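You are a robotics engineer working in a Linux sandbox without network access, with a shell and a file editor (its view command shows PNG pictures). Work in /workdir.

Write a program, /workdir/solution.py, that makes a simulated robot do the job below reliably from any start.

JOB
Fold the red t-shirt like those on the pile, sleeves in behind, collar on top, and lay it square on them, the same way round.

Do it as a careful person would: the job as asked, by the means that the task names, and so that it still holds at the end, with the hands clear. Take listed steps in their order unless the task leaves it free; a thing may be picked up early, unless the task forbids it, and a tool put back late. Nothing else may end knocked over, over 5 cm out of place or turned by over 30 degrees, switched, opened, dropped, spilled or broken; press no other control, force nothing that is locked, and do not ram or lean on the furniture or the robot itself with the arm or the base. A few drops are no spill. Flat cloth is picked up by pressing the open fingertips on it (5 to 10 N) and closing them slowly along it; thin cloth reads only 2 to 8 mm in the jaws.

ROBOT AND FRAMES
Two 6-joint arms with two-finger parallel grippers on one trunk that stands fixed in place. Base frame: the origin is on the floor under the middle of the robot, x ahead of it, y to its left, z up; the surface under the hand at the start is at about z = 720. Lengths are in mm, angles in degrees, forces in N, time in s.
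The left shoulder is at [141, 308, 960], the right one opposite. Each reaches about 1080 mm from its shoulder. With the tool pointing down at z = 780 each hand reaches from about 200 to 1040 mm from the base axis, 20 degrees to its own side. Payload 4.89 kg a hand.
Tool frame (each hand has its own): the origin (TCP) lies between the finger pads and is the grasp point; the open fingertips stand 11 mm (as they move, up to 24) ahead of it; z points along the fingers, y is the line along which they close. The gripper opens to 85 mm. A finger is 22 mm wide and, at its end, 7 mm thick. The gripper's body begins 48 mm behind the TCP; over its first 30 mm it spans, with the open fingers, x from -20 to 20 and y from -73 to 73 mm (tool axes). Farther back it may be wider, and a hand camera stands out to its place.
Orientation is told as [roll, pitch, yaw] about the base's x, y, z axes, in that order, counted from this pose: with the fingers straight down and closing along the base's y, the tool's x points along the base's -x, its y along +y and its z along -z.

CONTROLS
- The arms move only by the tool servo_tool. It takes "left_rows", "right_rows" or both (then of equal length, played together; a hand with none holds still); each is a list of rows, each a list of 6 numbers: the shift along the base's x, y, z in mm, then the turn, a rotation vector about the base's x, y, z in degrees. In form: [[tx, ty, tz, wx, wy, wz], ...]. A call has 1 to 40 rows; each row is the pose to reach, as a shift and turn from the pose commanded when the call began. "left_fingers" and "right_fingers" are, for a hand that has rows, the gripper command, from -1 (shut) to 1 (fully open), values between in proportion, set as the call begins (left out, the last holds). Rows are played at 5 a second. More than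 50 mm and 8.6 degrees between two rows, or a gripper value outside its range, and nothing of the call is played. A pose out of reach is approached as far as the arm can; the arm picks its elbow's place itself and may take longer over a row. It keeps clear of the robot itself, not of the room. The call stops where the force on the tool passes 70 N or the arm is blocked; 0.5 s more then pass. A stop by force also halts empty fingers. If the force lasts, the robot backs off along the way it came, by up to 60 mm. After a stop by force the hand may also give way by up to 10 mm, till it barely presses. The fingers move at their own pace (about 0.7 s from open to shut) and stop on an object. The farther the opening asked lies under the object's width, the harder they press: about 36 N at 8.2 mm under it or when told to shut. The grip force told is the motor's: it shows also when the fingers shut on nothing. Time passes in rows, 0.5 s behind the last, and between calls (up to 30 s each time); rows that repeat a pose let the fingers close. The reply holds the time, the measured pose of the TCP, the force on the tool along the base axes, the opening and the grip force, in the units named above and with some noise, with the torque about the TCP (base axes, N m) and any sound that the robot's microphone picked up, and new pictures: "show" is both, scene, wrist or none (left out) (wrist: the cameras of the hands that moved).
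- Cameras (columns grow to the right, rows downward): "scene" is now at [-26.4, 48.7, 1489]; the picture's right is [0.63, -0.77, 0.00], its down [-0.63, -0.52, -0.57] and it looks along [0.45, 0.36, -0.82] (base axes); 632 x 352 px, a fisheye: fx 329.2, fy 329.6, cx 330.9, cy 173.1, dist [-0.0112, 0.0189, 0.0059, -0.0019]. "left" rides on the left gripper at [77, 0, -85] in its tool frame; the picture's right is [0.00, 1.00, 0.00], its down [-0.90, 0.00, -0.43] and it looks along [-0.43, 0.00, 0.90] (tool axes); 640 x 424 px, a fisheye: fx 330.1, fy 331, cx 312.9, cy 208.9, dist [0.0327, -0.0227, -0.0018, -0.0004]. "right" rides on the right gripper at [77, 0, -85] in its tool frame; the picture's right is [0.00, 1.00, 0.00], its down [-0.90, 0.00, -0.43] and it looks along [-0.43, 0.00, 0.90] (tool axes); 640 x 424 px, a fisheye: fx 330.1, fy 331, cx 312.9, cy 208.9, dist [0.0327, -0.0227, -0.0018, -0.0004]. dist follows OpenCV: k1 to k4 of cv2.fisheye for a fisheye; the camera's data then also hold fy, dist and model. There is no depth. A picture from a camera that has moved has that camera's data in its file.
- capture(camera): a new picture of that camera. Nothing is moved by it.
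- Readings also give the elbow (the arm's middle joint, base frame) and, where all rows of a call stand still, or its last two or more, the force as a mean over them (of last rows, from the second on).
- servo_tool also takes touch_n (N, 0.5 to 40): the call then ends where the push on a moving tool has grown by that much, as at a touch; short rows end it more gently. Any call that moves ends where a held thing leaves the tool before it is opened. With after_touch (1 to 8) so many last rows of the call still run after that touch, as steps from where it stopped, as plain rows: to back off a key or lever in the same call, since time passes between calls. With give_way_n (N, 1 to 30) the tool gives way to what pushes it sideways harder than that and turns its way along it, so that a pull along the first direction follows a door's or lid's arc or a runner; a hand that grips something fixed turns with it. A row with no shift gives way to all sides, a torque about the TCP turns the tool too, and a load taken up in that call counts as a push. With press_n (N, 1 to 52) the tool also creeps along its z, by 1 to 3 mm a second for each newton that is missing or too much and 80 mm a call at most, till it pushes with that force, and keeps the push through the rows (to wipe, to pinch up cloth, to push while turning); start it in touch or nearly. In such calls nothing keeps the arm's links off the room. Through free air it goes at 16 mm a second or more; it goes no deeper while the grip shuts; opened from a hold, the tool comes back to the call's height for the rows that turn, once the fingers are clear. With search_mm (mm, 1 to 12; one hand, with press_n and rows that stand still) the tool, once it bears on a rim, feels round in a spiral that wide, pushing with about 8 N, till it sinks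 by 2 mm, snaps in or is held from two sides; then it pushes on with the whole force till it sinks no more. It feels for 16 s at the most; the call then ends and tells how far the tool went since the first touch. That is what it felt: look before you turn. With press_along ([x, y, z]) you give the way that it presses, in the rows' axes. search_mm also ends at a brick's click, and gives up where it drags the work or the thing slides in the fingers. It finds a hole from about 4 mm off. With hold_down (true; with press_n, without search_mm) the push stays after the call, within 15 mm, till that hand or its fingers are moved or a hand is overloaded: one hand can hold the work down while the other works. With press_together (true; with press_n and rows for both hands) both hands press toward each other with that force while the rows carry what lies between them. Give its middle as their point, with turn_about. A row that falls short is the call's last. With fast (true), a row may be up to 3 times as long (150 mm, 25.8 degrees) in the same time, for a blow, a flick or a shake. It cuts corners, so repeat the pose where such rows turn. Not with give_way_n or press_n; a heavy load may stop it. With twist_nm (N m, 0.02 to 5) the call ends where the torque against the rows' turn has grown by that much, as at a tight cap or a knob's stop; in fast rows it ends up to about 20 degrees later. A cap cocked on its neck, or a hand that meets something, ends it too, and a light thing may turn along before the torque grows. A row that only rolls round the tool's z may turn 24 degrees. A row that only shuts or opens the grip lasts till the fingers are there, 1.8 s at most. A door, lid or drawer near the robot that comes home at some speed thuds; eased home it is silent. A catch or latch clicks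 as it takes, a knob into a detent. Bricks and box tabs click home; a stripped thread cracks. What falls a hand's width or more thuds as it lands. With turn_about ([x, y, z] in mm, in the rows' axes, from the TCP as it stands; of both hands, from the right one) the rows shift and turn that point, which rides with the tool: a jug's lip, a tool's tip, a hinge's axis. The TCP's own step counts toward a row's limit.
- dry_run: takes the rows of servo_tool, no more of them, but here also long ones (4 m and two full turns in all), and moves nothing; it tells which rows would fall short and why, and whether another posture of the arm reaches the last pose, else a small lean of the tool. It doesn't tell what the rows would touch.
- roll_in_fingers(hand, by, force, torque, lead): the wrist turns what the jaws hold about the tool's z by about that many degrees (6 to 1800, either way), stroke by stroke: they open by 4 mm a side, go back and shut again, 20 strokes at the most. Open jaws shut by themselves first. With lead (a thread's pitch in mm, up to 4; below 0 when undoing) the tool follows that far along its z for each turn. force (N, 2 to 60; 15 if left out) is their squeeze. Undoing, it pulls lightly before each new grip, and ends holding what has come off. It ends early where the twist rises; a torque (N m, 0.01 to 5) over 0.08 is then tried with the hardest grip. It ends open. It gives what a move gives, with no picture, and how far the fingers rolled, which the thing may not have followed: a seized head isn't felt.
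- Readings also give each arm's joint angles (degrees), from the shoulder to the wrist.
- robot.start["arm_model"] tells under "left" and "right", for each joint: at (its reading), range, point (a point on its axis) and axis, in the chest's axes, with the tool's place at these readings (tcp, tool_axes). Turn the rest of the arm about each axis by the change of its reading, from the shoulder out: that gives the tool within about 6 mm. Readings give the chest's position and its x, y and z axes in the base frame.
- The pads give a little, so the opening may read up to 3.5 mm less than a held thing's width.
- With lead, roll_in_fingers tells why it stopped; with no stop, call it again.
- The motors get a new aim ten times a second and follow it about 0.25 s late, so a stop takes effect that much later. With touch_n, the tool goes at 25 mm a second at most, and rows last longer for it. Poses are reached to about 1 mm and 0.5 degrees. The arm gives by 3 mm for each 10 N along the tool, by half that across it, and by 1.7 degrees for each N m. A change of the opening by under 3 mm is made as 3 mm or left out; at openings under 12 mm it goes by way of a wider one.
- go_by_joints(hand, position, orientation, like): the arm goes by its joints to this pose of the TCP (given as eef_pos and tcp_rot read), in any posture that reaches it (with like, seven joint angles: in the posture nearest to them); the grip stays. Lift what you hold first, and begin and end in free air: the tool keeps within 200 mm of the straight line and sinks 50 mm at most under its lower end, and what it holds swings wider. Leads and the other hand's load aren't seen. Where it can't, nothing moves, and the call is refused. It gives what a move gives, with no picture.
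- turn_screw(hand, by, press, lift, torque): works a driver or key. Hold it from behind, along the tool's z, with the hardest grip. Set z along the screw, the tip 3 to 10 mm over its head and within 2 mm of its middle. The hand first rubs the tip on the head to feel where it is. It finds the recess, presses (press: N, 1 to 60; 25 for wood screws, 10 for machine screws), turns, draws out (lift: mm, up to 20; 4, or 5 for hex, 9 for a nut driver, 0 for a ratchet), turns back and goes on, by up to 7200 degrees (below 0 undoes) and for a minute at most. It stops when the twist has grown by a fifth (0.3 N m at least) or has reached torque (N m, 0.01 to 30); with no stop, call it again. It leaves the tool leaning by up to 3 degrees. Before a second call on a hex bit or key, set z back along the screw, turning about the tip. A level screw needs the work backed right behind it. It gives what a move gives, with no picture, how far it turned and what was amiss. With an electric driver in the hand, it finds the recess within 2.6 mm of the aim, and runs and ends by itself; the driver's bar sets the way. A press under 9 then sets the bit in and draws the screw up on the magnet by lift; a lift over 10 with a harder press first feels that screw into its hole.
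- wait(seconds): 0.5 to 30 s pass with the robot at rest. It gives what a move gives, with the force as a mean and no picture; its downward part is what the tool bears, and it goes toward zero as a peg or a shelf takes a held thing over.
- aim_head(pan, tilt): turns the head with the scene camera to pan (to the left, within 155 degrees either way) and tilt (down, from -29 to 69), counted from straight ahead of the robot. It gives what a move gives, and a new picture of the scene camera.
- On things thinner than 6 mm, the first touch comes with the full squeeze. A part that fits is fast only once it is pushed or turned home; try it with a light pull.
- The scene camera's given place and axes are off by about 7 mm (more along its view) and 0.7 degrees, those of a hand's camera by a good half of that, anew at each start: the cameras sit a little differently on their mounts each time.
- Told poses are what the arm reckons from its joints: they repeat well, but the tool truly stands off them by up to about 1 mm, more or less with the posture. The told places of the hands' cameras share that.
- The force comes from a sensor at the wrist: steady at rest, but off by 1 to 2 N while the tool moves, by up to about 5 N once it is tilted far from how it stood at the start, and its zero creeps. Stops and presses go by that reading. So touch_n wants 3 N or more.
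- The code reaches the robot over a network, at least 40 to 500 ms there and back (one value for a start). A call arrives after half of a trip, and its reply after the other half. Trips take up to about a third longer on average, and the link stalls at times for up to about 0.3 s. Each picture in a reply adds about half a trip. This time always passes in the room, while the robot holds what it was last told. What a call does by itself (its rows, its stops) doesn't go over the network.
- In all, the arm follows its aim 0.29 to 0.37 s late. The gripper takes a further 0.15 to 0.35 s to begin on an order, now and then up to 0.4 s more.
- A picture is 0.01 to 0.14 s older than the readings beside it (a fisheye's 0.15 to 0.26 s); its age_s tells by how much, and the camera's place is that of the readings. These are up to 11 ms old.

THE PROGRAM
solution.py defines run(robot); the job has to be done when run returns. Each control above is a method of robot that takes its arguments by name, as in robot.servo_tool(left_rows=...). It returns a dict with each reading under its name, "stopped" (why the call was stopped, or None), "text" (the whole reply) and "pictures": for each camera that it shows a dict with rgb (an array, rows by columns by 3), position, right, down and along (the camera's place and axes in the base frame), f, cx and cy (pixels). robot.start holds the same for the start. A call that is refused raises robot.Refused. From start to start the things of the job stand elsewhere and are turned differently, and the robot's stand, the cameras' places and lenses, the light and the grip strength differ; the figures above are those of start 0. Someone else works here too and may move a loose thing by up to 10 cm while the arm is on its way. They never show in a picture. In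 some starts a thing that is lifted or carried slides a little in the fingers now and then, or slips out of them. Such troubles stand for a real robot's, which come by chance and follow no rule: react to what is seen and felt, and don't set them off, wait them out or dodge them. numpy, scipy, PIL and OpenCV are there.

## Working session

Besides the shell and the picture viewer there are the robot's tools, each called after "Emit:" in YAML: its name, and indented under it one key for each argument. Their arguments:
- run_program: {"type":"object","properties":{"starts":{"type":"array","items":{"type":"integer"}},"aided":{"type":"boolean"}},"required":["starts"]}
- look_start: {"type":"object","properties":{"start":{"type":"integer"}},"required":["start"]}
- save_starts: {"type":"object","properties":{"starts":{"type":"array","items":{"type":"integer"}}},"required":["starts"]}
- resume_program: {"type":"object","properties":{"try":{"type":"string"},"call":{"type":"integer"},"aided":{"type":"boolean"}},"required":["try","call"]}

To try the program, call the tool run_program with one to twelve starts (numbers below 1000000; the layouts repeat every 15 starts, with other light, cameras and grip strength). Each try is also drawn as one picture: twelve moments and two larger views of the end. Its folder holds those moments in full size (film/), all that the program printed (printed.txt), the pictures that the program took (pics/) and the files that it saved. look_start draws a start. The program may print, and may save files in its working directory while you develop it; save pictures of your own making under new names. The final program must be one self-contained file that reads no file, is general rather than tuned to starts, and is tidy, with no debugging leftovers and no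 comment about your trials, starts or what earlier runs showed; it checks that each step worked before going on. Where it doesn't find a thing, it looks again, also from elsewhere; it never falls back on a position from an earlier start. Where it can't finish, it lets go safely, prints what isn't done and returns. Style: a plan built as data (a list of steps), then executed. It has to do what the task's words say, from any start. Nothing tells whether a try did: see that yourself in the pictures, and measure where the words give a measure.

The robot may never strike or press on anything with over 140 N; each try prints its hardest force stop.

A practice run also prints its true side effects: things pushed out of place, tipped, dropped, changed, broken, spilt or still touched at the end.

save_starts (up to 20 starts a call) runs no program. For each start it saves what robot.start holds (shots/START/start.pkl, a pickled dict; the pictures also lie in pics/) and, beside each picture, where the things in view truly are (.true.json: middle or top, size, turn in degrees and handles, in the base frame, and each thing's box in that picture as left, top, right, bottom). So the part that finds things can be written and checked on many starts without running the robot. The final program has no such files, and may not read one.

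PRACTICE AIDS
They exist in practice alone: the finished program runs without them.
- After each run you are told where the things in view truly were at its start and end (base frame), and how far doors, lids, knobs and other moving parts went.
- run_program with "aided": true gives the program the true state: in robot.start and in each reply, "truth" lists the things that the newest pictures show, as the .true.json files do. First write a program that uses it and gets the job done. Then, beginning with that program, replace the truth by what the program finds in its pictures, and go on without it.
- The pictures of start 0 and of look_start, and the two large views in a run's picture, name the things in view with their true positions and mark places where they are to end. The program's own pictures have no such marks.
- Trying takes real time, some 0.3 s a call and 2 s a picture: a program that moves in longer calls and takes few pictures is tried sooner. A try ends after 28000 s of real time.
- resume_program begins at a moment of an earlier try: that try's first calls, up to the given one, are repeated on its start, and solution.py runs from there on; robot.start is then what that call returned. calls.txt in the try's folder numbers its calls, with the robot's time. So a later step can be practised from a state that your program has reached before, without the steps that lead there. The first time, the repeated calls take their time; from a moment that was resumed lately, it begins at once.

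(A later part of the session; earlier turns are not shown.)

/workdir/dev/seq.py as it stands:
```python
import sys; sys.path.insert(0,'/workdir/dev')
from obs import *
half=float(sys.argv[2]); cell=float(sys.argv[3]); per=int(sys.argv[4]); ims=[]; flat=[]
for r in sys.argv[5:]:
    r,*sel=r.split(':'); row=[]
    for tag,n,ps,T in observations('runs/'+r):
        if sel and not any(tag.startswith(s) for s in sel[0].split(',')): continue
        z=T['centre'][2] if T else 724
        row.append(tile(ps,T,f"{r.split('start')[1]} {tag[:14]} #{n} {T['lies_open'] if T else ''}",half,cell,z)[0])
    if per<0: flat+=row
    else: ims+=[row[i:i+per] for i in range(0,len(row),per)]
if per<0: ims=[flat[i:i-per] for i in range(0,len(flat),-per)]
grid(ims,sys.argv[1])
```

View /workdir/runs/026_start69/film.png

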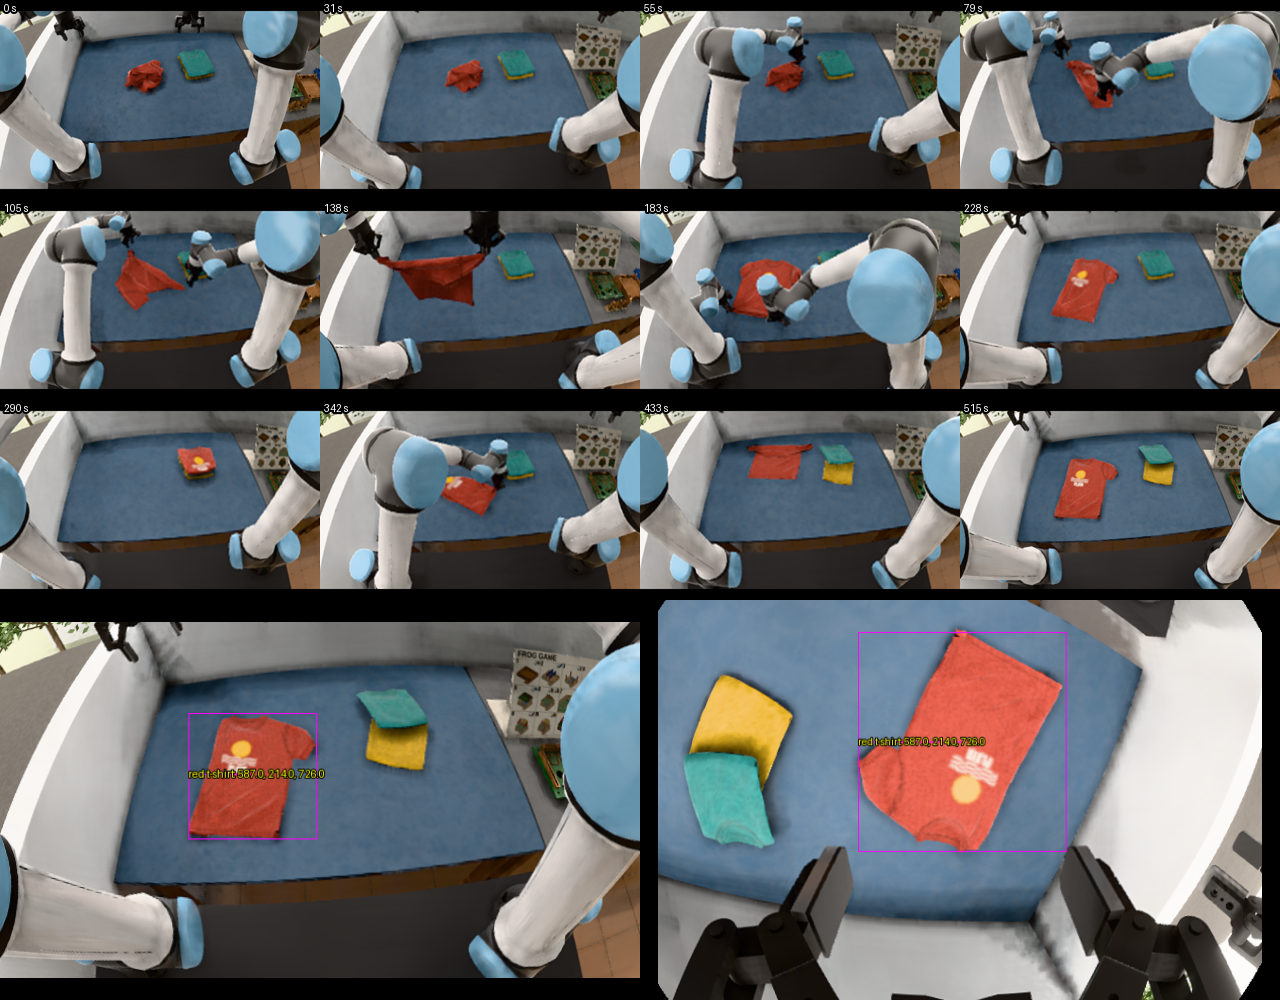

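```bash
cd /workdir && awk '/^>> take_off_pile/{f=1} f&&/^>> hold_by_hem/{exit} f' runs/026_start69/log.txt | grep -v "^CTX" | cut -c1-210 | head -70; rm -f view/*.png; python3 dev/seq.py view/a.png 400 3.3 -6 026_start69:take,draw,hold 026_start60:take,draw,hold
```

```text
>> take_off_pile
#133 [2548] t=304.4 n=9 right=0.06  |l 486 481 1220.2 r -0 -0 8 F 0 -0 0 w85.0 |r 743 -182 851.1 r 0 0 10 F 0 -0 0 w44.9
  = has_moved False
#135 [2554] t=306.0 n=1   |r 744 -182 805.2 r 0 0 10 F -0 0 1 w44.9
#136 [2574] t=308.0 n=14 touch_n=6 touch |r 744 -182 792.0 r 0 0 10 F -1 -0 3 w45.2
#137 [2603] t=310.3 n=1 right=-1.0  |r 744 -182 793.5 r 0 -0 10 F 0 1 6 w5.1
#138 [2672] t=318.1 n=33   |r 595 268 751.5 r -0 0 60 F -1 -1 3 w4.7
#139 [2693] t=321.1 n=7 right=0.06  |r 615 301 795.0 r -1 -4 60 F 0 0 -0 w44.9
#140 [2697] t=324.0 n=10 left=1.0 right=1.0  |l 486 481 1219.9 r -0 0 8 F 0 0 -0 w85.0 |r 663 -241 1129.0 r -0 5 17 F 0 0 0 w84.6
  = pile R([ 691.8 -231.9] 10.2 [228.  189.6])
  = take_off_pile F([595.9 268.4] -120.0)
#142 [2702] t=326.7 n=6 left=1.0 right=1.0  |l 427 187 1219.9 r -12 6 10 F 1 0 1 w85.0 |r 467 -15 1218.9 r 11 6 12 F 1 -0 1 w84.6
OBS take_off_pile 144 [486.9 111.2] area 59532.0 print 3456.0 {'centre': [523.0, 124.0, 732.0], 'top_z': 755.0, 'own_corners': [[400.0, -12.0, 722.0], [495.0, -104.0, 723.0], [453.0, 73.0, 721.0], [536.0, 233.0
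  = find_hem (F([476.2 -85. ] 55.0) 0.55)
  = find_sleeve (F([188.9 115. ] 3.7) 0.78 -1)
>> draw_out [ 522.2 -110. ]
#145 [2711] t=332.1 n=8 left=0.06  |l 515 -91 810.2 r -0 0 -67 F 0 0 0 w45.2 |r 485 -491 1218.6 r -0 0 -10 F -0 0 0 w84.6
  = has_moved False
#147 [2716] t=333.8 n=1   |l 514 -92 764.2 r -0 0 -67 F 0 -0 0 w45.2
#148 [2730] t=335.9 n=6 touch_n=6 touch |l 514 -91 744.8 r -0 0 -67 F -0 -0 2 w45.2
#149 [2784] t=341.9 n=1 left=-1.0  |l 516 -92 746.4 r 0 0 -67 F 0 1 7 w5.1
#150 [2855] t=349.8 n=35   |l 436 -172 751.2 r -0 0 -90 F 0 0 1 w3.9
#151 [2869] t=352.7 n=7 left=0.06  |l 436 -212 796.2 r 0 -0 -90 F 0 0 -0 w45.2
  = draw_out F([ 435.9 -171.6] 90.0)
#152 [2872] t=356.3 n=9 left=1.0 right=1.0  |l 379 127 1219.3 r -12 6 3 F 1 -0 1 w85.0 |r 394 -78 1218.1 r 11 6 5 F 1 -1 1 w84.6
OBS draw_out 154 [437.9  42.4] area 69436.0 print 4316.0 {'centre': [437.0, 78.0, 733.0], 'top_z': 761.0, 'own_corners': [[454.0, -33.0, 722.0], [423.0, -169.0, 722.0], [456.0, 83.0, 721.0], [351.0, 278.0, 730.
  = find_hem (F([386.7 273.8] -92.3) 0.52)
  = find_sleeve (F([ 464.4 -130.2] 117.3) 0.68 -1)
>> hold_by_ends [ 434.1 -191. ] [346.7 275. ]
#155 [2887] t=365.0 n=7 right=-0.06 left=-0.06  |l 357 259 810.8 r -0 0 -57 F 1 -0 1 w41.0 |r 434 -174 810.1 r -0 0 90 F -0 0 0 w40.2
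  = has_moved False
  = has_moved False
#158 [2894] t=367.1 n=1   |l 357 259 764.1 r 0 0 -57 F 1 -0 1 w41.0 |r 434 -173 763.7 r -0 0 90 F 0 0 0 w40.2
#159 [2903] t=369.2 n=6 touch_n=6 touch |r 434 -174 742.3 r -0 0 90 F 0 0 1 w40.2
#160 [2915] t=371.3 n=6 touch_n=6 touch |l 357 260 744.9 r 0 -0 -57 F 1 -0 5 w38.6
#161 [2929] t=373.3 n=1 right=-1.0 left=-1.0  |l 357 260 746.4 r 0 -0 -57 F 1 0 6 w16.0 |r 434 -173 744.1 r -0 0 90 F -0 0 2 w4.7
#162 [2958] t=376.2 n=10   |l 467 376 1129.9 r 0 0 -74 F -0 -0 -0 w3.9 |r 410 -50 1130.5 r -0 -0 72 F 0 -0 -0 w3.9
#163 [2984] t=379.0 n=5 touch_n=3.5  |l 473 420 1129.3 r 0 0 -74 F -1 -3 0 w3.9 |r 405 -94 1129.9 r -0 -0 73 F -0 3 -0 w3.9
#164 [3024] t=383.5 n=14   |l 888 358 750.1 r 0 0 -74 F -0 -2 1 w3.9 |r 822 -141 761.4 r -0 0 72 F -7 1 22 w4.3
#165 [3054] t=388.9 n=7 right=0.06 left=0.06  |l 929 353 793.5 r 0 0 -74 F 1 0 -0 w45.6 |r 862 -146 795.2 r -0 0 73 F -0 0 -0 w45.2
  = hold_by_ends F([855.9 108.4] 172.5)
#166 [3058] t=391.8 n=9 left=1.0 right=1.0  |l 588 225 1219.5 r -12 6 11 F 2 0 1 w85.0 |r 567 -29 1220.2 r 15 -1 11 F 1 0 0 w85.0
#169 [3064] t=394.5 n=3 left=1.0 right=1.0  |l 662 226 1220.1 r -13 3 9 F 1 -0 1 w85.0 |r 606 -71 1220.7 r 17 -7 8 F -0 -0 0 w85.0
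OBS hold_by_ends 171 [754.6 120.5] area 94068.0 print 0.0 {'centre': [783.0, 131.0, 728.0], 'top_z': 749.0, 'own_corners': [[703.0, 80.0, 740.0], [848.0, -111.0, 735.0], [587.0, 29.0, 723.0], [912.0, 370.0, 733
  = find_hem (F([725.9 -29.5] 69.9) 0.35)
  = find_sleeve (F([983.7 -43.7] 133.0) 0.83 1)
>> hold_by_sleeves F([983.7 -43.7] 133.0)
#172 [3078] t=403.8 n=8 right=-0.06 left=-0.06  |l 906 358 810.4 r -0 0 -29 F 0 0 -0 w39.8 |r 605 26 811.0 r -0 -0 -57 F -0 0 0 w39.8
  = has_moved False
  = has_moved False
#175 [3085] t=405.9 n=1   |l 907 358 763.8 r 0 0 -29 F -0 0 0 w39.8 |r 604 26 765.1 r -0 -0 -57 F -0 0 0 w39.8
#176 [3092] t=408.1 n=6 touch_n=6 touch |r 605 26 744.5 r -0 -0 -57 F -0 0 2 w39.8
#177 [3104] t=410.2 n=6 touch_n=6 touch |l 907 358 747.0 r -0 0 -29 F -0 0 2 w40.2
#178 [3147] t=416.1 n=1 right=-1.0 left=-1.0  |l 907 357 748.0 r -0 0 -29 F -1 -1 4 w3.1 |r 605 26 746.1 r 0 0 -57 F 1 2 2 w3.9
#179 [3181] t=420.7 n=14   |l 489 401 1129.6 r 0 0 6 F 0 -0 -0 w3.1 |r 431 -34 1129.8 r -0 0 -22 F 0 1 0 w3.9
#180 [3198] t=422.9 n=3 touch_n=3.5 touch |l 491 421 1128.7 r -0 0 6 F -0 -3 0 w3.5 |r 428 -55 1130.8 r 0 0 -22 F 1 4 -0 w3.9
#181 [3231] t=426.6 n=14   |l 906 359 751.7 r 0 -0 6 F -1 -1 2 w3.1 |r 844 -102 750.1 r -0 0 -22 F -1 2 1 w3.9
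#182 [3253] t=430.4 n=7 right=0.06 left=0.06  |l 946 354 794.9 r 0 -0 6 F 0 0 -1 w45.6 |r 885 -107 794.2 r -0 -0 -22 F -0 0 0 w44.9
  = hold_by_sleeves F([875.9 128.4] 172.5)
#183 [3256] t=433.2 n=9 left=1.0 right=1.0  |l 605 244 1220.8 r -11 5 12 F 1 0 2 w85.0 |r 569 -27 1219.6 r 16 -4 13 F 0 -0 1 w84.6
#186 [3264] t=436.6 n=3 left=1.0 right=1.0  |l 664 233 1220.3 r -13 2 10 F 1 -0 1 w85.0 |r 608 -70 1219.4 r 17 -8 8 F 0 -1 1 w84.6
OBS hold_by_sleeves 188 [764.6 125.5] area 105372.0 print 0.0 {'centre': [804.0, 138.0, 727.0], 'top_z': 745.0, 'own_corners': [[637.0, 307.0, 732.0], [598.0, 16.0, 730.0], [858.0, -103.0, 724.0], [918.0, 362.0
  = find_hem (F([613.9 164.2] -8.7) 0.95)
  = neck None
  = flat_frame None
```

View /workdir/view/a.png

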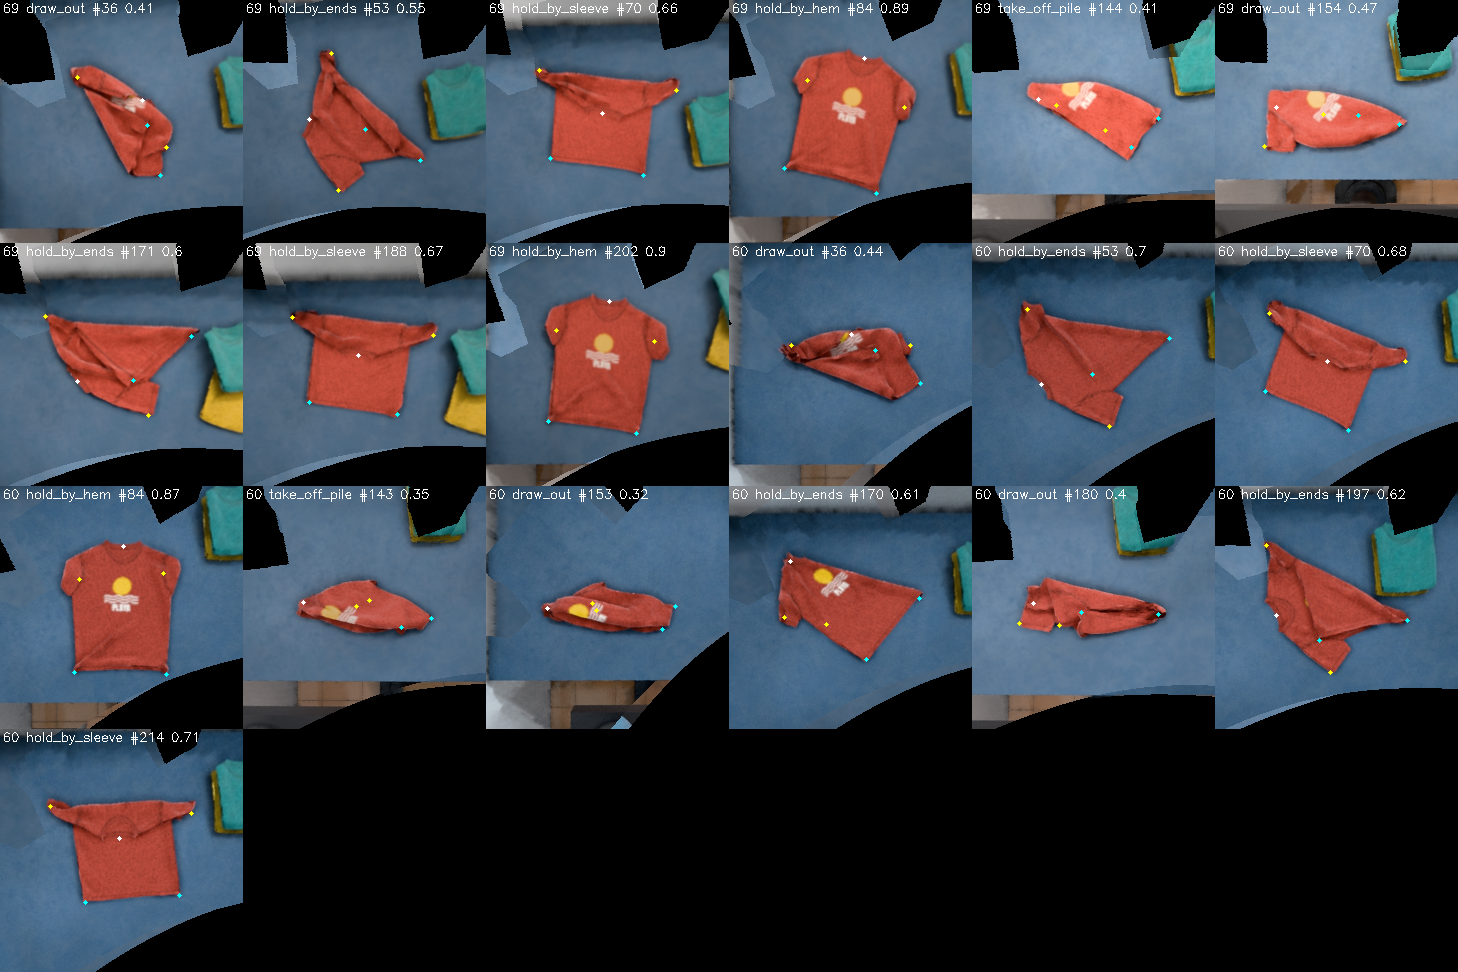

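```bash
cd /workdir && rm -f view/*.png; python3 dev/seq.py view/a.png 330 3.3 -9 026_start72 026_start68 026_start74:draw,hold 026_start62:draw,hold; awk '/^>> hold_by_ends/{f=1} f&&/^>> hold_by_sleeves/{exit} f' runs/026_start72/log.txt | grep -v "^CTX" | cut -c1-250 | head -32
```

```text
>> hold_by_ends [471.8 500.7] [424.8  42.9]
#37 [461] t=71.3 n=7 left=-0.06 right=-0.06  |l 471 483 810.1 r -0 0 91 F 0 0 0 w40.3 |r 427 62 811.1 r 0 0 83 F 0 -0 0 w40.3
  = has_moved False
  = has_moved False
#40 [470] t=72.8 n=1   |l 471 483 764.3 r -0 0 91 F 1 1 0 w40.3 |r 427 61 765.0 r 0 0 83 F 1 0 0 w40.3
#41 [489] t=74.7 n=6 touch_n=6 touch |l 472 483 744.6 r -0 0 91 F 0 0 2 w40.3
#42 [518] t=76.7 n=6 touch_n=6 touch |r 427 61 745.3 r 0 0 83 F 0 -0 2 w40.9
#43 [652] t=82.5 n=1 left=-1.0 right=-1.0  |l 471 483 746.0 r -0 0 91 F -1 -0 6 w5.9 |r 426 61 746.7 r 0 -0 83 F -0 -1 5 w3.6
#44 [739] t=87.1 n=14   |l 826 437 1130.2 r 0 0 97 F -0 0 -0 w5.9 |r 818 19 1128.0 r -18 -10 91 F -0 -0 -0 w3.6
#45 [794] t=90.1 n=6 touch_n=3.5 STOP stopped in row 6 (right hand): the held thing left the tool; the commanded pose is now the measured one |l 826 490 1130.5 r 0 0 97 F 0 -0 -1 w5.2 |r 818 -34 1127.6 r -18 -10 91 F 0 -0 -1 w0.0
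#46 [881] t=94.7 n=14   |l 408 481 750.1 r 0 0 97 F 0 0 0 w5.2 |r 408 -23 750.5 r 0 -0 89 F 1 -0 -0 w0.0
!! trouble in hold_by_ends a move with the shirt was stopped, or the shirt slipped
#47 [933] t=97.5 n=10   |l 472 483 784.5 r -0 1 91 F -0 0 -0 w5.2 |r 428 61 785.7 r 0 0 83 F 0 0 -0 w0.0
#48 [979] t=100.7 n=9 left=0.18  |l 472 482 899.9 r -0 0 91 F 0 0 -0 w50.4
#49 [988] t=104.1 n=9 right=0.18  |r 428 61 900.0 r 0 0 83 F 0 -0 -0 w50.4
  = put_down None
#50 [993] t=106.9 n=7 left=1.0 right=1.0  |l 406 330 1220.2 r -10 7 29 F -0 0 0 w85.1 |r 444 92 1220.2 r 15 -2 29 F -0 -0 -0 w85.1
#53 [1000] t=109.2 n=5 left=1.0 right=1.0  |l 508 512 1219.9 r -12 6 36 F -0 0 0 w85.1 |r 459 106 1220.8 r 18 -18 34 F -0 -0 0 w85.1
OBS hold_by_ends 55 [606.6 450.8] area 70244.0 print 964.0 {'centre': [609.0, 454.0, 732.0], 'top_z': 764.0, 'own_corners': [[666.0, 466.0, 748.0], [806.0, 313.0, 728.0], [797.0, 496.0, 721.0], [406.0, 500.0, 732.0]], 'lies_open': 0.47, 'neck': [595.
  = find_hem (F([467.6 346.3] 24.2) 0.33)
>> draw_out [634.3 595.5] 1
!! trouble in draw_out no hand gets at this place
#56 [1009] t=112.6 n=6 left=0.18  |l 508 512 1219.8 r -12 6 36 F -1 0 0 w50.4
#57 [1012] t=115.2 n=6 right=0.18  |r 459 106 1220.8 r 18 -18 34 F -0 -0 0 w50.4
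  = put_down None
#58 [1014] t=117.3 n=3 left=1.0 right=1.0  |l 507 504 1219.6 r -12 6 36 F -0 0 0 w85.1 |r 461 104 1220.8 r 18 -18 34 F -1 1 -0 w85.1
OBS draw_out 60 [607.6 450.8] area 70180.0 print 1068.0 {'centre': [609.0, 454.0, 732.0], 'top_z': 764.0, 'own_corners': [[666.0, 466.0, 748.0], [806.0, 313.0, 728.0], [797.0, 496.0, 721.0], [406.0, 500.0, 732.0]], 'lies_open': 0.47, 'neck': [595.0, 
  = find_hem (F([467.8 345.7] 24.2) 0.33)
>> draw_out [808.7 487.6] 1
#61 [1024] t=121.7 n=10 left=0.06  |l 790 491 810.2 r -0 -0 167 F 0 0 -0 w45.2 |r 488 -465 1220.4 r 0 -0 -6 F 0 -0 -1 w85.1
  = has_moved False
#63 [1029] t=122.9 n=1   |l 790 491 764.0 r -0 -0 167 F -0 0 0 w45.2
```

View /workdir/view/a.png

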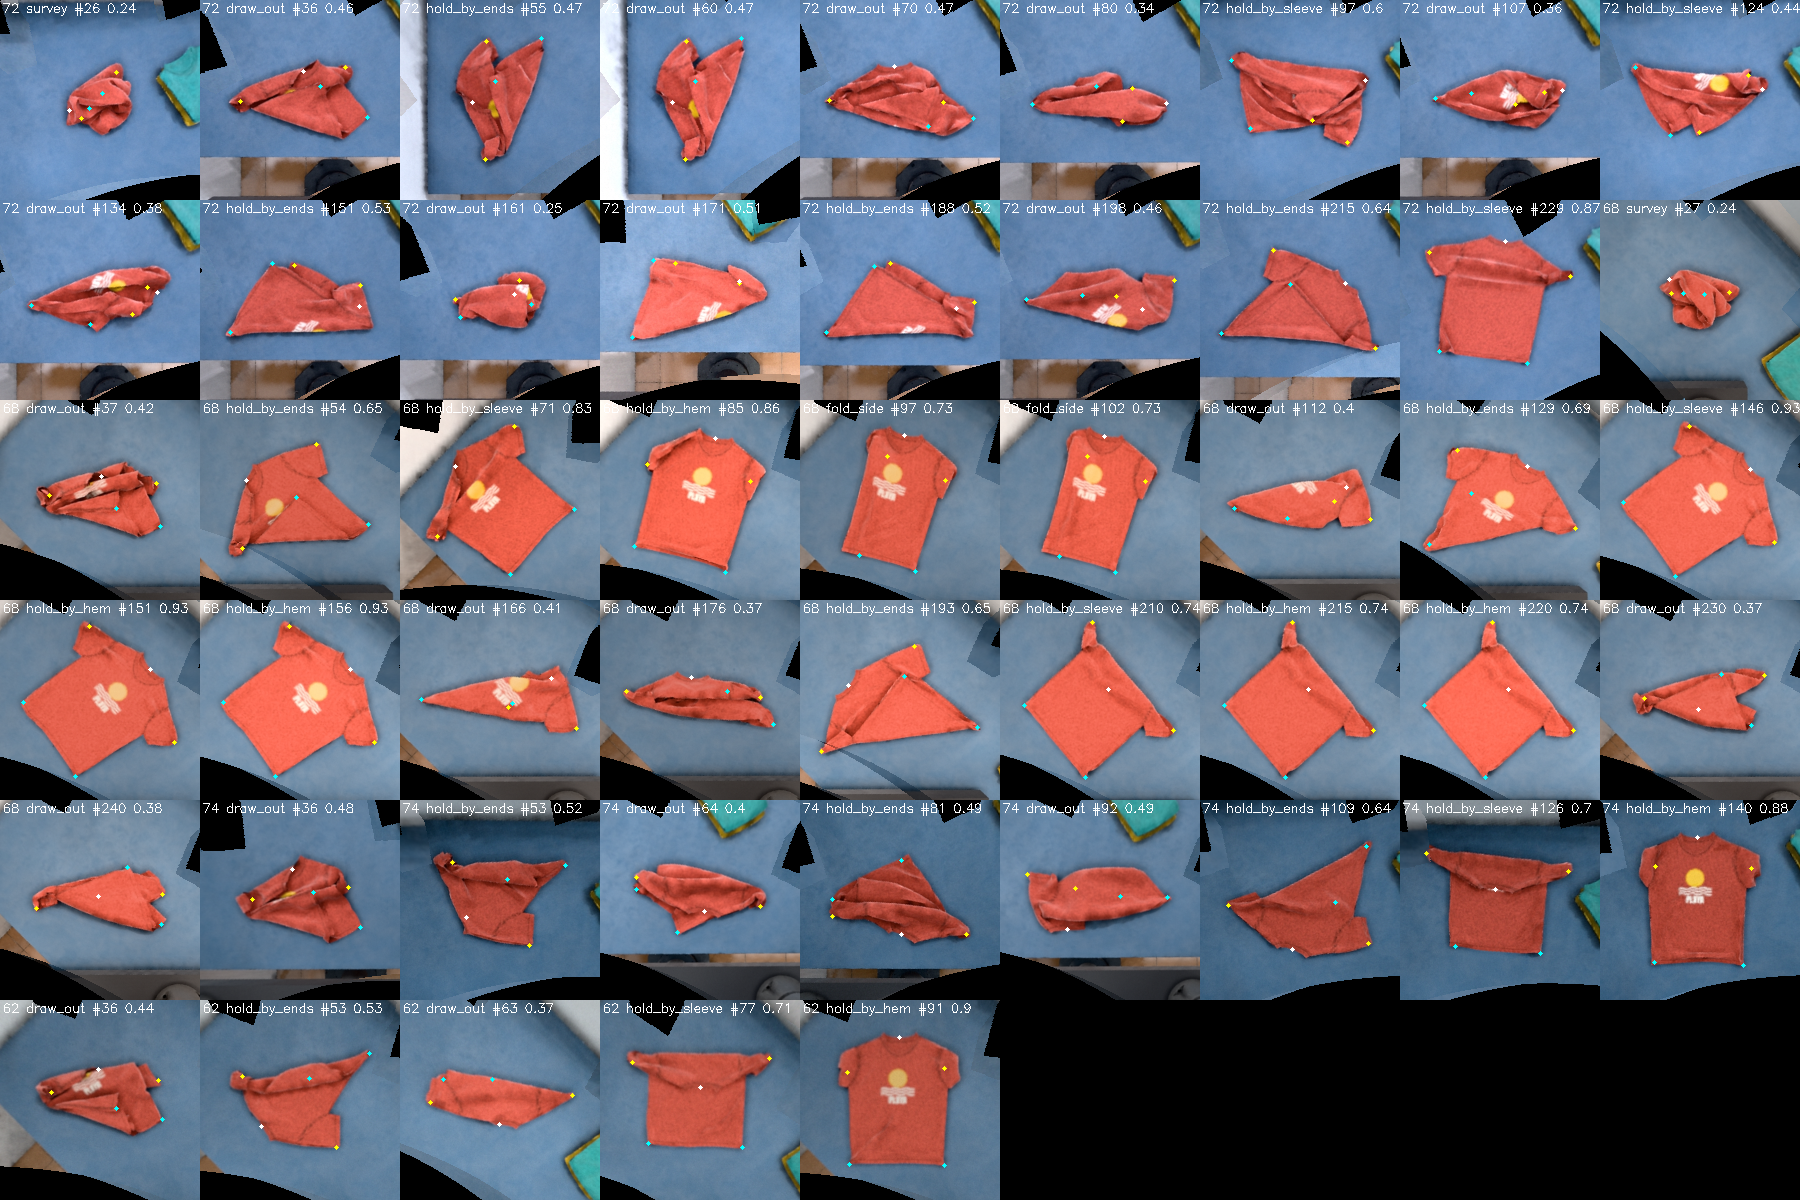

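```bash
cd /workdir && grep -E "^>> hold|= hold|find_hem|trouble|= edge|= neck" runs/026_start68/log.txt | cut -c1-150 | head -44; for s in 62 71; do echo == $s; awk '/^>> stack/{f=1} f' runs/026_start$s/log.txt | grep -E "push|touch_n|= pile|^OBS|TRUTH|leant|route" | cut -c1-170; done; cat dev/off.py
```

```text
  = find_hem (F([ 347.8 -494.1] 75.6) 0.34)
  = find_hem (F([346.5  28.4] -75.6) 0.39)
>> hold_by_ends [474.3  62.7] [ 364.7 -350.8]
  = hold_by_ends F([ 334.5 -289.3] 7.5)
  = find_hem (F([ 577.5 -193.5] -161.2) 0.51)
>> hold_by_sleeves F([ 229.3 -414. ] 47.7)
  = hold_by_sleeves F([594.5  30.7] -127.5)
  = find_hem (F([ 406.4 -178.6] 49.4) 0.86)
  = neck [631.7 109.4]
>> hold_by_hem F([ 406.4 -178.6] 49.4)
  = hold_by_hem F([ 334.5 -109.3] -15.0)
  = find_hem (F([ 326.4 -103.1] -14.6) 0.94)
  = neck [ 715.9 -211.8]
  = neck [ 715.9 -211.8]
  = edge (F([539.3 -21.7] 75.2) 17.49)
  = edge (F([328. -57.] 166.8) 1.26)
  = neck [ 730.2 -172.7]
!! trouble in fold_side the side is not folded straight
  = find_hem (F([325.6 -69.5] -15.0) 0.64)
  = find_hem (F([ 385.8 -448. ] 108.8) 0.44)
>> hold_by_ends [415.   34.5] [ 363.8 -442.9]
  = hold_by_ends F([ 334.5 -289.3] 7.5)
  = find_hem (F([422.4 -24.5] -78.0) 0.44)
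>> hold_by_sleeves F([ 214.5 -154.8] -34.8)
  = hold_by_sleeves F([ 554.5 -329.3] 127.5)
  = find_hem (F([378.6 -69.5] -53.0) 0.88)
  = neck [ 612.5 -399.8]
>> hold_by_hem F([378.6 -69.5] -53.0)
!! trouble in hold_by_hem the hands have no room to lift the shirt by both places
  = find_hem (F([378.4 -69. ] -52.9) 0.88)
  = neck [ 611.8 -399.8]
>> hold_by_hem F([378.4 -69. ] -52.9)
!! trouble in hold_by_hem the hands have no room to lift the shirt by both places
  = find_hem (F([378.5 -69.3] -52.8) 0.87)
  = neck [ 612.8 -399.7]
  = find_hem (F([ 387.4 -475.1] 104.2) 0.46)
  = find_hem (F([ 467.1 -450.9] 79.7) 0.34)
>> hold_by_ends [439.4  72.4] [ 330.4 -432.8]
  = hold_by_ends F([ 334.5 -289.3] 7.5)
  = find_hem (F([ 508.3 -534.5] 96.4) 0.39)
>> hold_by_sleeves F([ 251.5 -460.5] 52.4)
  = hold_by_sleeves F([ 554.5 -329.3] 127.5)
  = find_hem (F([361.7 -86.4] -49.6) 0.97)
  = neck None
== 62
  = pile R([ 382.5 -684.8] -54.9 [228.2 190.4])
>> route_to_berth R([ 581.2 -132.6] -2.7 [439.4 177.8])
  = route_to_berth [[ 571.7 -378.5]]
  push R([ 382.5 -684.8] -54.9 [228.2 190.4]) -> R([ 571.7 -378.5] -8.5 [228.2 190.4]) (np.False_,)
#120 [2410] t=246.9 n=9 touch_n=6  |r 268 -765 737.4 r 0 18 -145 F -1 -1 1 w85.3
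#121 [2427] t=255.7 n=40 touch_n=15  |r 434 -658 737.3 r -0 18 -125 F -1 -2 0 w85.3
#122 [2446] t=264.5 n=40 touch_n=15  |r 549 -500 737.7 r -0 18 -100 F -1 -2 0 w85.3
#123 [2450] t=265.9 n=3 touch_n=15  |r 556 -487 737.7 r -0 18 -99 F -1 -2 0 w85.3
  = pile R([ 566.6 -387.9] -7.0 [228.8 189.1])
#131 [2487] t=277.4 n=6 touch_n=6 touch |l 569 -68 744.4 r 0 -0 -92 F 0 0 2 w56.4
#132 [2502] t=279.2 n=6 touch_n=6 touch |r 563 -197 744.5 r 0 -0 88 F -1 -1 4 w56.4
OBS shove_pile 138 [ 567.6 -387.9] area 40096.0 print 4564.0 {'centre': [557.0, -381.0, 777.0], 'top_z': 800.0, 'own_corners': [[660.0, -345.0, 767.0], [621.0, -439.0, 76
  push R([ 566.6 -387.9] -7.0 [228.8 189.1]) -> R([ 382.5 -684.8] -56.6 [228.8 189.1]) (np.True_,)
#141 [2704] t=306.8 n=9 touch_n=6  |r 584 -250 737.5 r -0 18 83 F -0 0 1 w84.8
#142 [2797] t=315.6 n=40 touch_n=15  |r 568 -447 737.6 r -0 18 60 F 0 2 1 w84.8
#143 [2926] t=324.4 n=40 touch_n=15  |r 476 -621 737.6 r -0 18 34 F 1 0 0 w84.8
#144 [2932] t=325.4 n=1 touch_n=15  |r 473 -625 737.7 r -0 18 33 F 1 1 0 w85.3
OBS shove_pile 148 [ 363.5 -687.8] area 40636.0 print 5120.0 {'centre': [363.0, -679.0, 777.0], 'top_z': 800.0, 'own_corners': [[452.0, -741.0, 767.0], [353.0, -765.0, 76
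  push R([ 363.6 -690.3] -56.6 [228.8 189.1]) -> R([ 379.7 -680.3] -59.4 [228.8 189.1]) (np.True_,)
#151 [2949] t=336.6 n=9 touch_n=6  |r 249 -766 735.5 r 0 9 -147 F -1 -1 1 w84.8
#152 [2958] t=339.4 n=10 touch_n=15  |r 287 -735 736.0 r -0 9 -150 F -0 -1 1 w84.8
OBS shove_pile 156 [ 364.7 -687.3] area 40368.0 print 5364.0 {'centre': [363.0, -679.0, 777.0], 'top_z': 800.0, 'own_corners': [[452.0, -741.0, 767.0], [353.0, -766.0, 76
  push R([ 364.3 -690.3] -59.4 [228.8 189.1]) -> R([ 380.5 -681.3] -62.2 [228.8 189.1]) (np.True_,)
#159 [2980] t=350.5 n=9 touch_n=6  |r 246 -760 736.2 r -0 9 -150 F -1 -0 1 w84.8
#160 [2991] t=353.3 n=10 touch_n=15  |r 286 -731 736.4 r -0 9 -152 F -1 -1 1 w84.8
OBS shove_pile 164 [ 364.5 -688.3] area 40360.0 print 5308.0 {'centre': [363.0, -679.0, 777.0], 'top_z': 800.0, 'own_corners': [[452.0, -741.0, 767.0], [353.0, -765.0, 76
  push R([ 364.1 -690. ] -62.2 [228.8 189.1]) -> R([ 380.9 -681.6] -64.9 [228.8 189.1]) (np.True_,)
#167 [3015] t=364.4 n=9 touch_n=6  |r 243 -754 735.9 r -0 9 -152 F -0 -0 1 w84.8
#168 [3027] t=367.2 n=10 touch_n=15  |r 284 -727 735.9 r -0 9 -155 F -1 -0 1 w84.8
OBS shove_pile 172 [ 363.9 -688.6] area 40332.0 print 5208.0 {'centre': [363.0, -679.0, 777.0], 'top_z': 800.0, 'own_corners': [[452.0, -741.0, 767.0], [353.0, -765.0, 76
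TRUTH {'red t-shirt': ([363.0, -679.0, 777.0], None), 'folded teal t-shirt': ([380.0, -679.0, 751.0], -149.0), 'folded yellow t-shirt': ([377.0, -679.0, 730.0], -150.0), 
== 71
  = pile R([ 172.4 -755.6] -18.8 [226.9 185.4])
>> route_to_berth R([ 571.5 -217.4] -7.4 [433.8 175.1])
  = route_to_berth [[ 245.5 -788.1]
  push R([ 172.4 -755.6] -18.8 [226.9 185.4]) -> R([ 245.5 -788.1] -29.1 [226.9 185.4]) (np.False_,)
#115 [2376] t=252.4 n=9 touch_n=6  |r 26 -706 734.7 r 0 0 161 F 0 0 1 w85.2
#116 [2387] t=257.8 n=23 touch_n=15  |r 136 -728 734.3 r -0 -0 151 F -1 1 1 w85.2
  = pile R([ 247.4 -787.8] -27.0 [225.8 184.4])
>> route_to_berth R([ 571.5 -217.4] -7.4 [433.8 175.1])
  = route_to_berth [[ 344.5 -660.6]
  push R([ 247.4 -787.8] -27.0 [225.8 184.4]) -> R([ 344.5 -660.6] -47.7 [225.8 184.4]) (np.False_,)
#122 [2409] t=271.8 n=9 touch_n=6  |r 186 -908 736.1 r 0 9 -117 F 0 0 0 w85.2
#123 [2425] t=280.6 n=40 touch_n=15  |r 267 -732 736.1 r -0 9 -137 F -0 0 0 w85.2
  = pile R([ 341.7 -662.5] -44.7 [225.3 187.4])
>> route_to_berth R([ 571.5 -217.4] -7.4 [433.8 175.1])
  = route_to_berth [[ 459.  -453.1]]
  push R([ 341.7 -662.5] -44.7 [225.3 187.4]) -> R([ 459.  -453.1] -13.8 [225.3 187.4]) (np.False_,)
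#129 [2445] t=294.4 n=9 touch_n=6  |r 244 -760 737.7 r 0 18 -135 F 1 0 0 w85.2
#130 [2458] t=303.2 n=40 touch_n=15  |r 390 -625 737.3 r 0 18 -114 F -0 -0 0 w85.2
#131 [2466] t=307.3 n=16 touch_n=15  |r 433 -558 737.4 r -0 18 -104 F -0 -1 0 w85.2
  = pile R([ 450.2 -458.9] -11.7 [224. 186.])
#139 [2497] t=320.7 n=6 touch_n=6 touch |l 567 -152 744.7 r 0 -0 -98 F 0 0 3 w56.1
#140 [2511] t=322.6 n=6 touch_n=6 touch |r 551 -279 744.2 r 0 -0 83 F -0 0 4 w56.4
OBS shove_pile 146 [ 449.2 -464.9] area 41556.0 print 5100.0 {'centre': [440.0, -462.0, 775.0], 'top_z': 794.0, 'own_corners': [[542.0, -428.0, 770.0], [513.0, -554.0, 76
  push R([ 450.2 -458.9] -11.7 [224. 186.]) -> R([ 341.7 -662.5] -44.4 [224. 186.]) (np.True_,)
#149 [2669] t=347.2 n=9 touch_n=6  |r 477 -325 737.2 r 0 18 78 F -0 1 1 w85.2
#150 [2761] t=356.0 n=40 touch_n=15  |r 446 -519 737.4 r 0 18 56 F 0 2 1 w85.2
#151 [2813] t=359.8 n=15 touch_n=15  |r 416 -586 737.4 r 0 18 46 F 1 1 1 w85.2
OBS shove_pile 155 [ 326.7 -666.5] area 41768.0 print 5456.0 {'centre': [319.0, -665.0, 774.0], 'top_z': 794.0, 'own_corners': [[422.0, -696.0, 770.0], [326.0, -783.0, 76
  push R([ 329.7 -667.9] -44.4 [224. 186.]) -> R([ 247.4 -787.8] -24.5 [224. 186.]) (np.True_,)
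#158 [2835] t=371.4 n=9 touch_n=6  |r 425 -571 737.5 r 0 18 45 F -0 0 1 w85.2
#159 [2923] t=379.6 n=37 touch_n=15  |r 292 -691 737.4 r 0 18 66 F 0 2 1 w85.2
OBS shove_pile 163 [ 241.4 -805.8] area 39704.0 print 5524.0 {'centre': [233.0, -809.0, 773.0], 'top_z': 793.0, 'own_corners': [[339.0, -801.0, 770.0], [281.0, -915.0, 76
  push R([ 244.1 -805.2] -24.5 [224. 186.]) -> R([ 169.4 -760.8] -37.0 [224. 186.]) (np.True_,)
#166 [2943] t=391.6 n=9 touch_n=6  |r 384 -870 736.2 r -0 9 -25 F -0 1 1 w85.2
#167 [3007] t=397.4 n=25 touch_n=15  |r 268 -836 736.3 r 0 9 -37 F 0 -1 0 w85.2
OBS shove_pile 171 [ 154.4 -765.8] area 40612.0 print 5300.0 {'centre': [146.0, -768.0, 773.0], 'top_z': 793.0, 'own_corners': [[253.0, -769.0, 770.0], [180.0, -879.0, 75
TRUTH {'red t-shirt': ([146.0, -768.0, 773.0], None), 'folded teal t-shirt': ([176.0, -755.0, 751.0], -122.0), 'folded yellow t-shirt': ([183.0, -753.0, 730.0], -123.0), 
"""a Job at a logged moment, without a robot"""
import sys,re,ast; sys.path.insert(0,'/workdir/dev')
from h3 import *
import obs
class Done(BaseException): pass
def at(run,n):
    L=open(f'/workdir/runs/{run}/log.txt').read(); c=ast.literal_eval(re.search(rf'^CTX {n} (.*)',L,re.M).group(1))
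    R=lambda q:q and (Rectangle(q[:2],heading(q[2]),*q[3:]) if q[3:] else Frame(q[:2],heading(q[2])))
    J=job(0); J.room.set_mat(R(c['mat'])); J.room.pile=R(c['pile']); J.room.pile_top=c['top']; J.pattern=Pattern(); J.chance=np.random.default_rng(0)
    J.frame,J.laid=R(c['frame']),R(c['laid']); J.moves=[m and getattr(J,m,None) for m in c['moves']]; J.trail=[]
    for tag,k,ps,T in obs.observations('/workdir/runs/'+run):
        if k==n: J.shirt=Shirt(TopView(ps,np.array(c['near']),480,c['z'],2.)); J.T=T
    def hover(poses,o): print('   hover',{h:p.round().tolist() for h,p in poses.items()}); raise Done
    J.handling.hover=hover
    return J
```

```bash
cd /workdir && for s in 38 56; do echo == $s; awk '/^>> stack/{f=1} /^>> take_off/{exit} f' runs/025_start$s/log.txt | grep -E -A1 "  push|touch_n=6  |STOP|= pile|^OBS|TRUTH|leant" | grep -v "CTX\|^--\|stops so far" | sed 's/the force on the tool passed its limit at 70 N (the readings are from after the stop); the commanded pose is now the measured one//' | cut -c1-230; done; grep -h -B1 -A1 "  push" runs/02[0-4]*/log.txt | grep push | wc -l
```

```text
== 38
  = pile R([ 217.6 -753.5] -53.7 [230.4 189.8])
>> route_to_berth R([528.4 -94.5] -17.8 [418.7 182.3])
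  push R([ 217.6 -753.5] -53.7 [230.4 189.8]) -> R([ 514.4 -376.3] -22.7 [230.4 189.8]) (np.False_,)
#133 [2054] t=264.4 n=7 right=1.0  |l 452 244 1219.8 r 0 0 -24 F -0 0 -0 w85.1 |r 108 -834 849.5 r 0 0 -144 F 0 -0 1 w85.1
#135 [2060] t=268.1 n=9 touch_n=6  |r 108 -834 734.6 r -0 0 -144 F -0 -0 1 w85.1
#136 [2080] t=276.7 n=40   |r 462 -502 735.1 r -0 0 -113 F 0 0 1 w85.1
  = pile R([ 505.6 -377.6] -20.8 [229.6 190.3])
#140 [2093] t=284.2 n=8 left=0.32 right=0.32  |l 524 -23 808.3 r -0 0 -108 F 0 0 0 w56.4 |r 483 -150 807.6 r 0 0 72 F -0 -1 0 w56.1
OBS shove_pile 151 [ 501.6 -377.6] area 45120.0 print 6660.0 {'centre': [498.0, -376.0, 775.0], 'top_z': 800.0, 'own_corners': [[581.0, -325.0, 777.0], [537.0, -456.0, 779.0], [570.0, -358.0, 778.0], [557.0, -412.0, 763.0]], 'lies
OBS inspect 156 [ 501.6 -378.6] area 45156.0 print 6692.0 {'centre': [498.0, -376.0, 775.0], 'top_z': 800.0, 'own_corners': [[581.0, -325.0, 777.0], [537.0, -456.0, 779.0], [570.0, -358.0, 778.0], [557.0, -412.0, 763.0]], 'lies_op
  push R([ 505.6 -377.6] -20.8 [229.6 190.3]) -> R([ 217.6 -753.5] -54.1 [229.6 190.3]) (np.True_,)
#157 [2451] t=318.1 n=10 right=1.0  |l 452 245 1220.1 r 0 0 -24 F -0 -0 -0 w85.1 |r 555 -246 849.3 r -0 36 69 F 2 -0 0 w85.1
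#159 [2457] t=321.6 n=9 touch_n=6  |r 555 -247 738.8 r -0 36 69 F 2 -0 0 w85.1
#160 [2520] t=324.8 n=39  STOP stopped in row 14 (right hand):  |r 505 -398 746.4 r -0 36 60 F 2 1 3 w86.8
OBS shove_pile 167 [ 445.6 -493.5] area 45516.0 print 6740.0 {'centre': [443.0, -489.0, 774.0], 'top_z': 800.0, 'own_corners': [[536.0, -458.0, 776.0], [463.0, -576.0, 778.0], [517.0, -488.0, 777.0], [492.0, -537.0, 763.0]], 'lies
  push R([ 450.6 -493.6] -54.1 [229.6 190.3]) -> R([ 217.6 -753.5] -29.6 [229.6 190.3]) (np.True_,)
#168 [2558] t=335.2 n=8 right=1.0  |l 452 245 1219.9 r -0 0 -24 F -1 -0 0 w85.1 |r 565 -413 848.6 r -0 36 36 F 1 0 1 w85.1
#170 [2579] t=338.9 n=9 touch_n=6  |r 564 -413 737.8 r -0 36 36 F 1 0 1 w85.1
#171 [2703] t=343.8 n=30  STOP stopped in row 22 (right hand):  |r 346 -574 743.8 r -1 36 53 F 2 1 1 w85.1
OBS shove_pile 178 [ 236.6 -661.5] area 45788.0 print 6744.0 {'centre': [234.0, -657.0, 774.0], 'top_z': 800.0, 'own_corners': [[322.0, -612.0, 775.0], [267.0, -739.0, 777.0], [308.0, -644.0, 776.0], [290.0, -697.0, 763.0]], 'lies
  push R([ 242.4 -660.1] -29.6 [229.6 190.3]) -> R([ 205.4 -748.4] -15.8 [229.6 190.3]) (np.True_,)
!! trouble in shove_pile no hand gets behind the pile
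== 56
  = pile R([ 170.3 -755.7] -19.3 [227.8 185.7])
>> route_to_berth R([ 515.4 -206.8] -38.7 [433.3 179.2])
  push R([ 170.3 -755.7] -19.3 [227.8 185.7]) -> R([ 286.  -787.5] -11.5 [227.8 185.7]) (np.False_,)
#125 [2041] t=274.9 n=11 right=1.0  |l 450 240 1220.0 r 0 -0 -25 F 0 0 -0 w85.2 |r 20 -703 849.5 r -0 36 160 F 1 -1 -1 w85.2
#127 [2046] t=278.8 n=9 touch_n=6  |r 20 -703 739.4 r -0 36 161 F 0 -0 0 w85.2
#128 [2053] t=281.7 n=13  STOP stopped in row 11 (right hand):  |r 133 -752 743.3 r -2 36 167 F -2 -1 4 w86.0
  = pile R([ 259.8 -771.6] -8.5 [224.9 185.2])
>> route_to_berth R([ 515.4 -206.8] -38.7 [433.3 179.2])
  push R([ 259.8 -771.6] -8.5 [224.9 185.2]) -> R([ 299.5 -776.7] -5.9 [224.9 185.2]) (np.False_,)
#132 [2078] t=295.4 n=11 right=1.0  |l 450 240 1220.0 r 0 -0 -25 F -1 -0 0 w85.2 |r 103 -749 849.3 r 0 36 171 F 1 -1 -0 w85.2
#134 [2085] t=299.3 n=9 touch_n=6  |r 103 -748 739.1 r 0 36 172 F 1 -0 0 w85.2
  = pile R([ 293.  -772.2] -4.0 [225.3 185.6])
>> route_to_berth R([ 515.4 -206.8] -38.7 [433.3 179.2])
  push R([ 293.  -772.2] -4.0 [225.3 185.6]) -> R([ 390.  -425.5] -27.2 [225.3 185.6]) (np.False_,)
#139 [2111] t=313.7 n=7 right=1.0  |l 451 240 1220.0 r 0 -0 -25 F 0 -0 0 w85.2 |r 284 -908 849.7 r 0 18 -94 F 0 -0 1 w85.2
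#141 [2118] t=317.6 n=9 touch_n=6  |r 283 -908 737.4 r 0 18 -94 F 1 -0 1 w85.2
  = pile R([ 384.1 -438.4] -25.4 [225.5 185.7])
#146 [2151] t=334.9 n=9 left=0.32 right=0.32  |l 544 -146 809.3 r 0 -0 -129 F -0 0 0 w56.4 |r 462 -248 808.1 r 0 0 51 F 0 0 1 w56.4
OBS shove_pile 157 [ 383.1 -443.4] area 45892.0 print 3764.0 {'centre': [379.0, -438.0, 774.0], 'top_z': 796.0, 'own_corners': [[477.0, -430.0, 769.0], [390.0, -566.0, 748.0], [459.0, -451.0, 768.0], [408.0, -408.0, 791.0]], 'lies
  push R([ 384.1 -438.4] -25.4 [225.5 185.7]) -> R([ 293.  -772.2] -5.1 [225.5 185.7]) (np.True_,)
#158 [2618] t=365.3 n=10 right=1.0  |l 451 241 1219.8 r -0 0 -25 F 0 -0 0 w85.2 |r 443 -315 849.2 r 0 18 65 F -1 0 1 w85.2
#160 [2624] t=369.2 n=9 touch_n=6  |r 442 -315 737.3 r 0 18 65 F -1 0 1 w85.2
OBS shove_pile 165 [ 290.  -773.2] area 43528.0 print 3808.0 {'centre': [288.0, -771.0, 773.0], 'top_z': 795.0, 'own_corners': [[378.0, -734.0, 768.0], [338.0, -889.0, 746.0], [367.0, -759.0, 767.0], [306.0, -734.0, 791.0]], 'lies
  push R([ 290.4 -767.2] -5.1 [225.5 185.7]) -> R([ 260.1 -765.7] -0.7 [225.5 185.7]) (np.True_,)
#166 [2807] t=385.8 n=9 right=1.0  |l 451 241 1219.4 r 0 -0 -25 F -0 -0 -0 w85.2 |r 446 -782 849.3 r 0 18 -5 F -1 -0 1 w85.2
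#168 [2818] t=389.7 n=9 touch_n=6  |r 446 -781 736.6 r 0 18 -5 F -1 0 1 w85.2
OBS shove_pile 173 [ 261.1 -773.7] area 43584.0 print 3988.0 {'centre': [262.0, -775.0, 773.0], 'top_z': 795.0, 'own_corners': [[347.0, -728.0, 768.0], [324.0, -887.0, 743.0], [339.0, -754.0, 767.0], [276.0, -736.0, 791.0]], 'lies
  push R([ 263.3 -769.6] -0.7 [225.5 185.7]) -> R([ 170.  -757.4] -14.2 [225.5 185.7]) (np.True_,)
#174 [2867] t=399.8 n=9 right=1.0  |l 452 241 1219.7 r -0 0 -25 F 0 0 0 w85.2 |r 421 -771 849.1 r 0 36 -1 F -2 0 2 w85.2
#176 [2872] t=403.7 n=9 touch_n=6  |r 421 -772 738.3 r 0 36 -1 F -1 0 2 w85.2
OBS shove_pile 181 [ 166.  -768.4] area 44828.0 print 3872.0 {'centre': [162.0, -767.0, 773.0], 'top_z': 795.0, 'own_corners': [[253.0, -732.0, 768.0], [208.0, -887.0, 743.0], [241.0, -757.0, 766.0], [181.0, -730.0, 791.0]], 'lies
TRUTH {'red t-shirt': ([162.0, -767.0, 773.0], None), 'folded teal t-shirt': ([269.0, -769.0, 751.0], -92.0), 'folded yellow t-shirt': ([182.0, -767.0, 730.0], -99.0), 'game leg': ([-388.0, -841.0, 770.0], -135.0), 'green game dec
4
```

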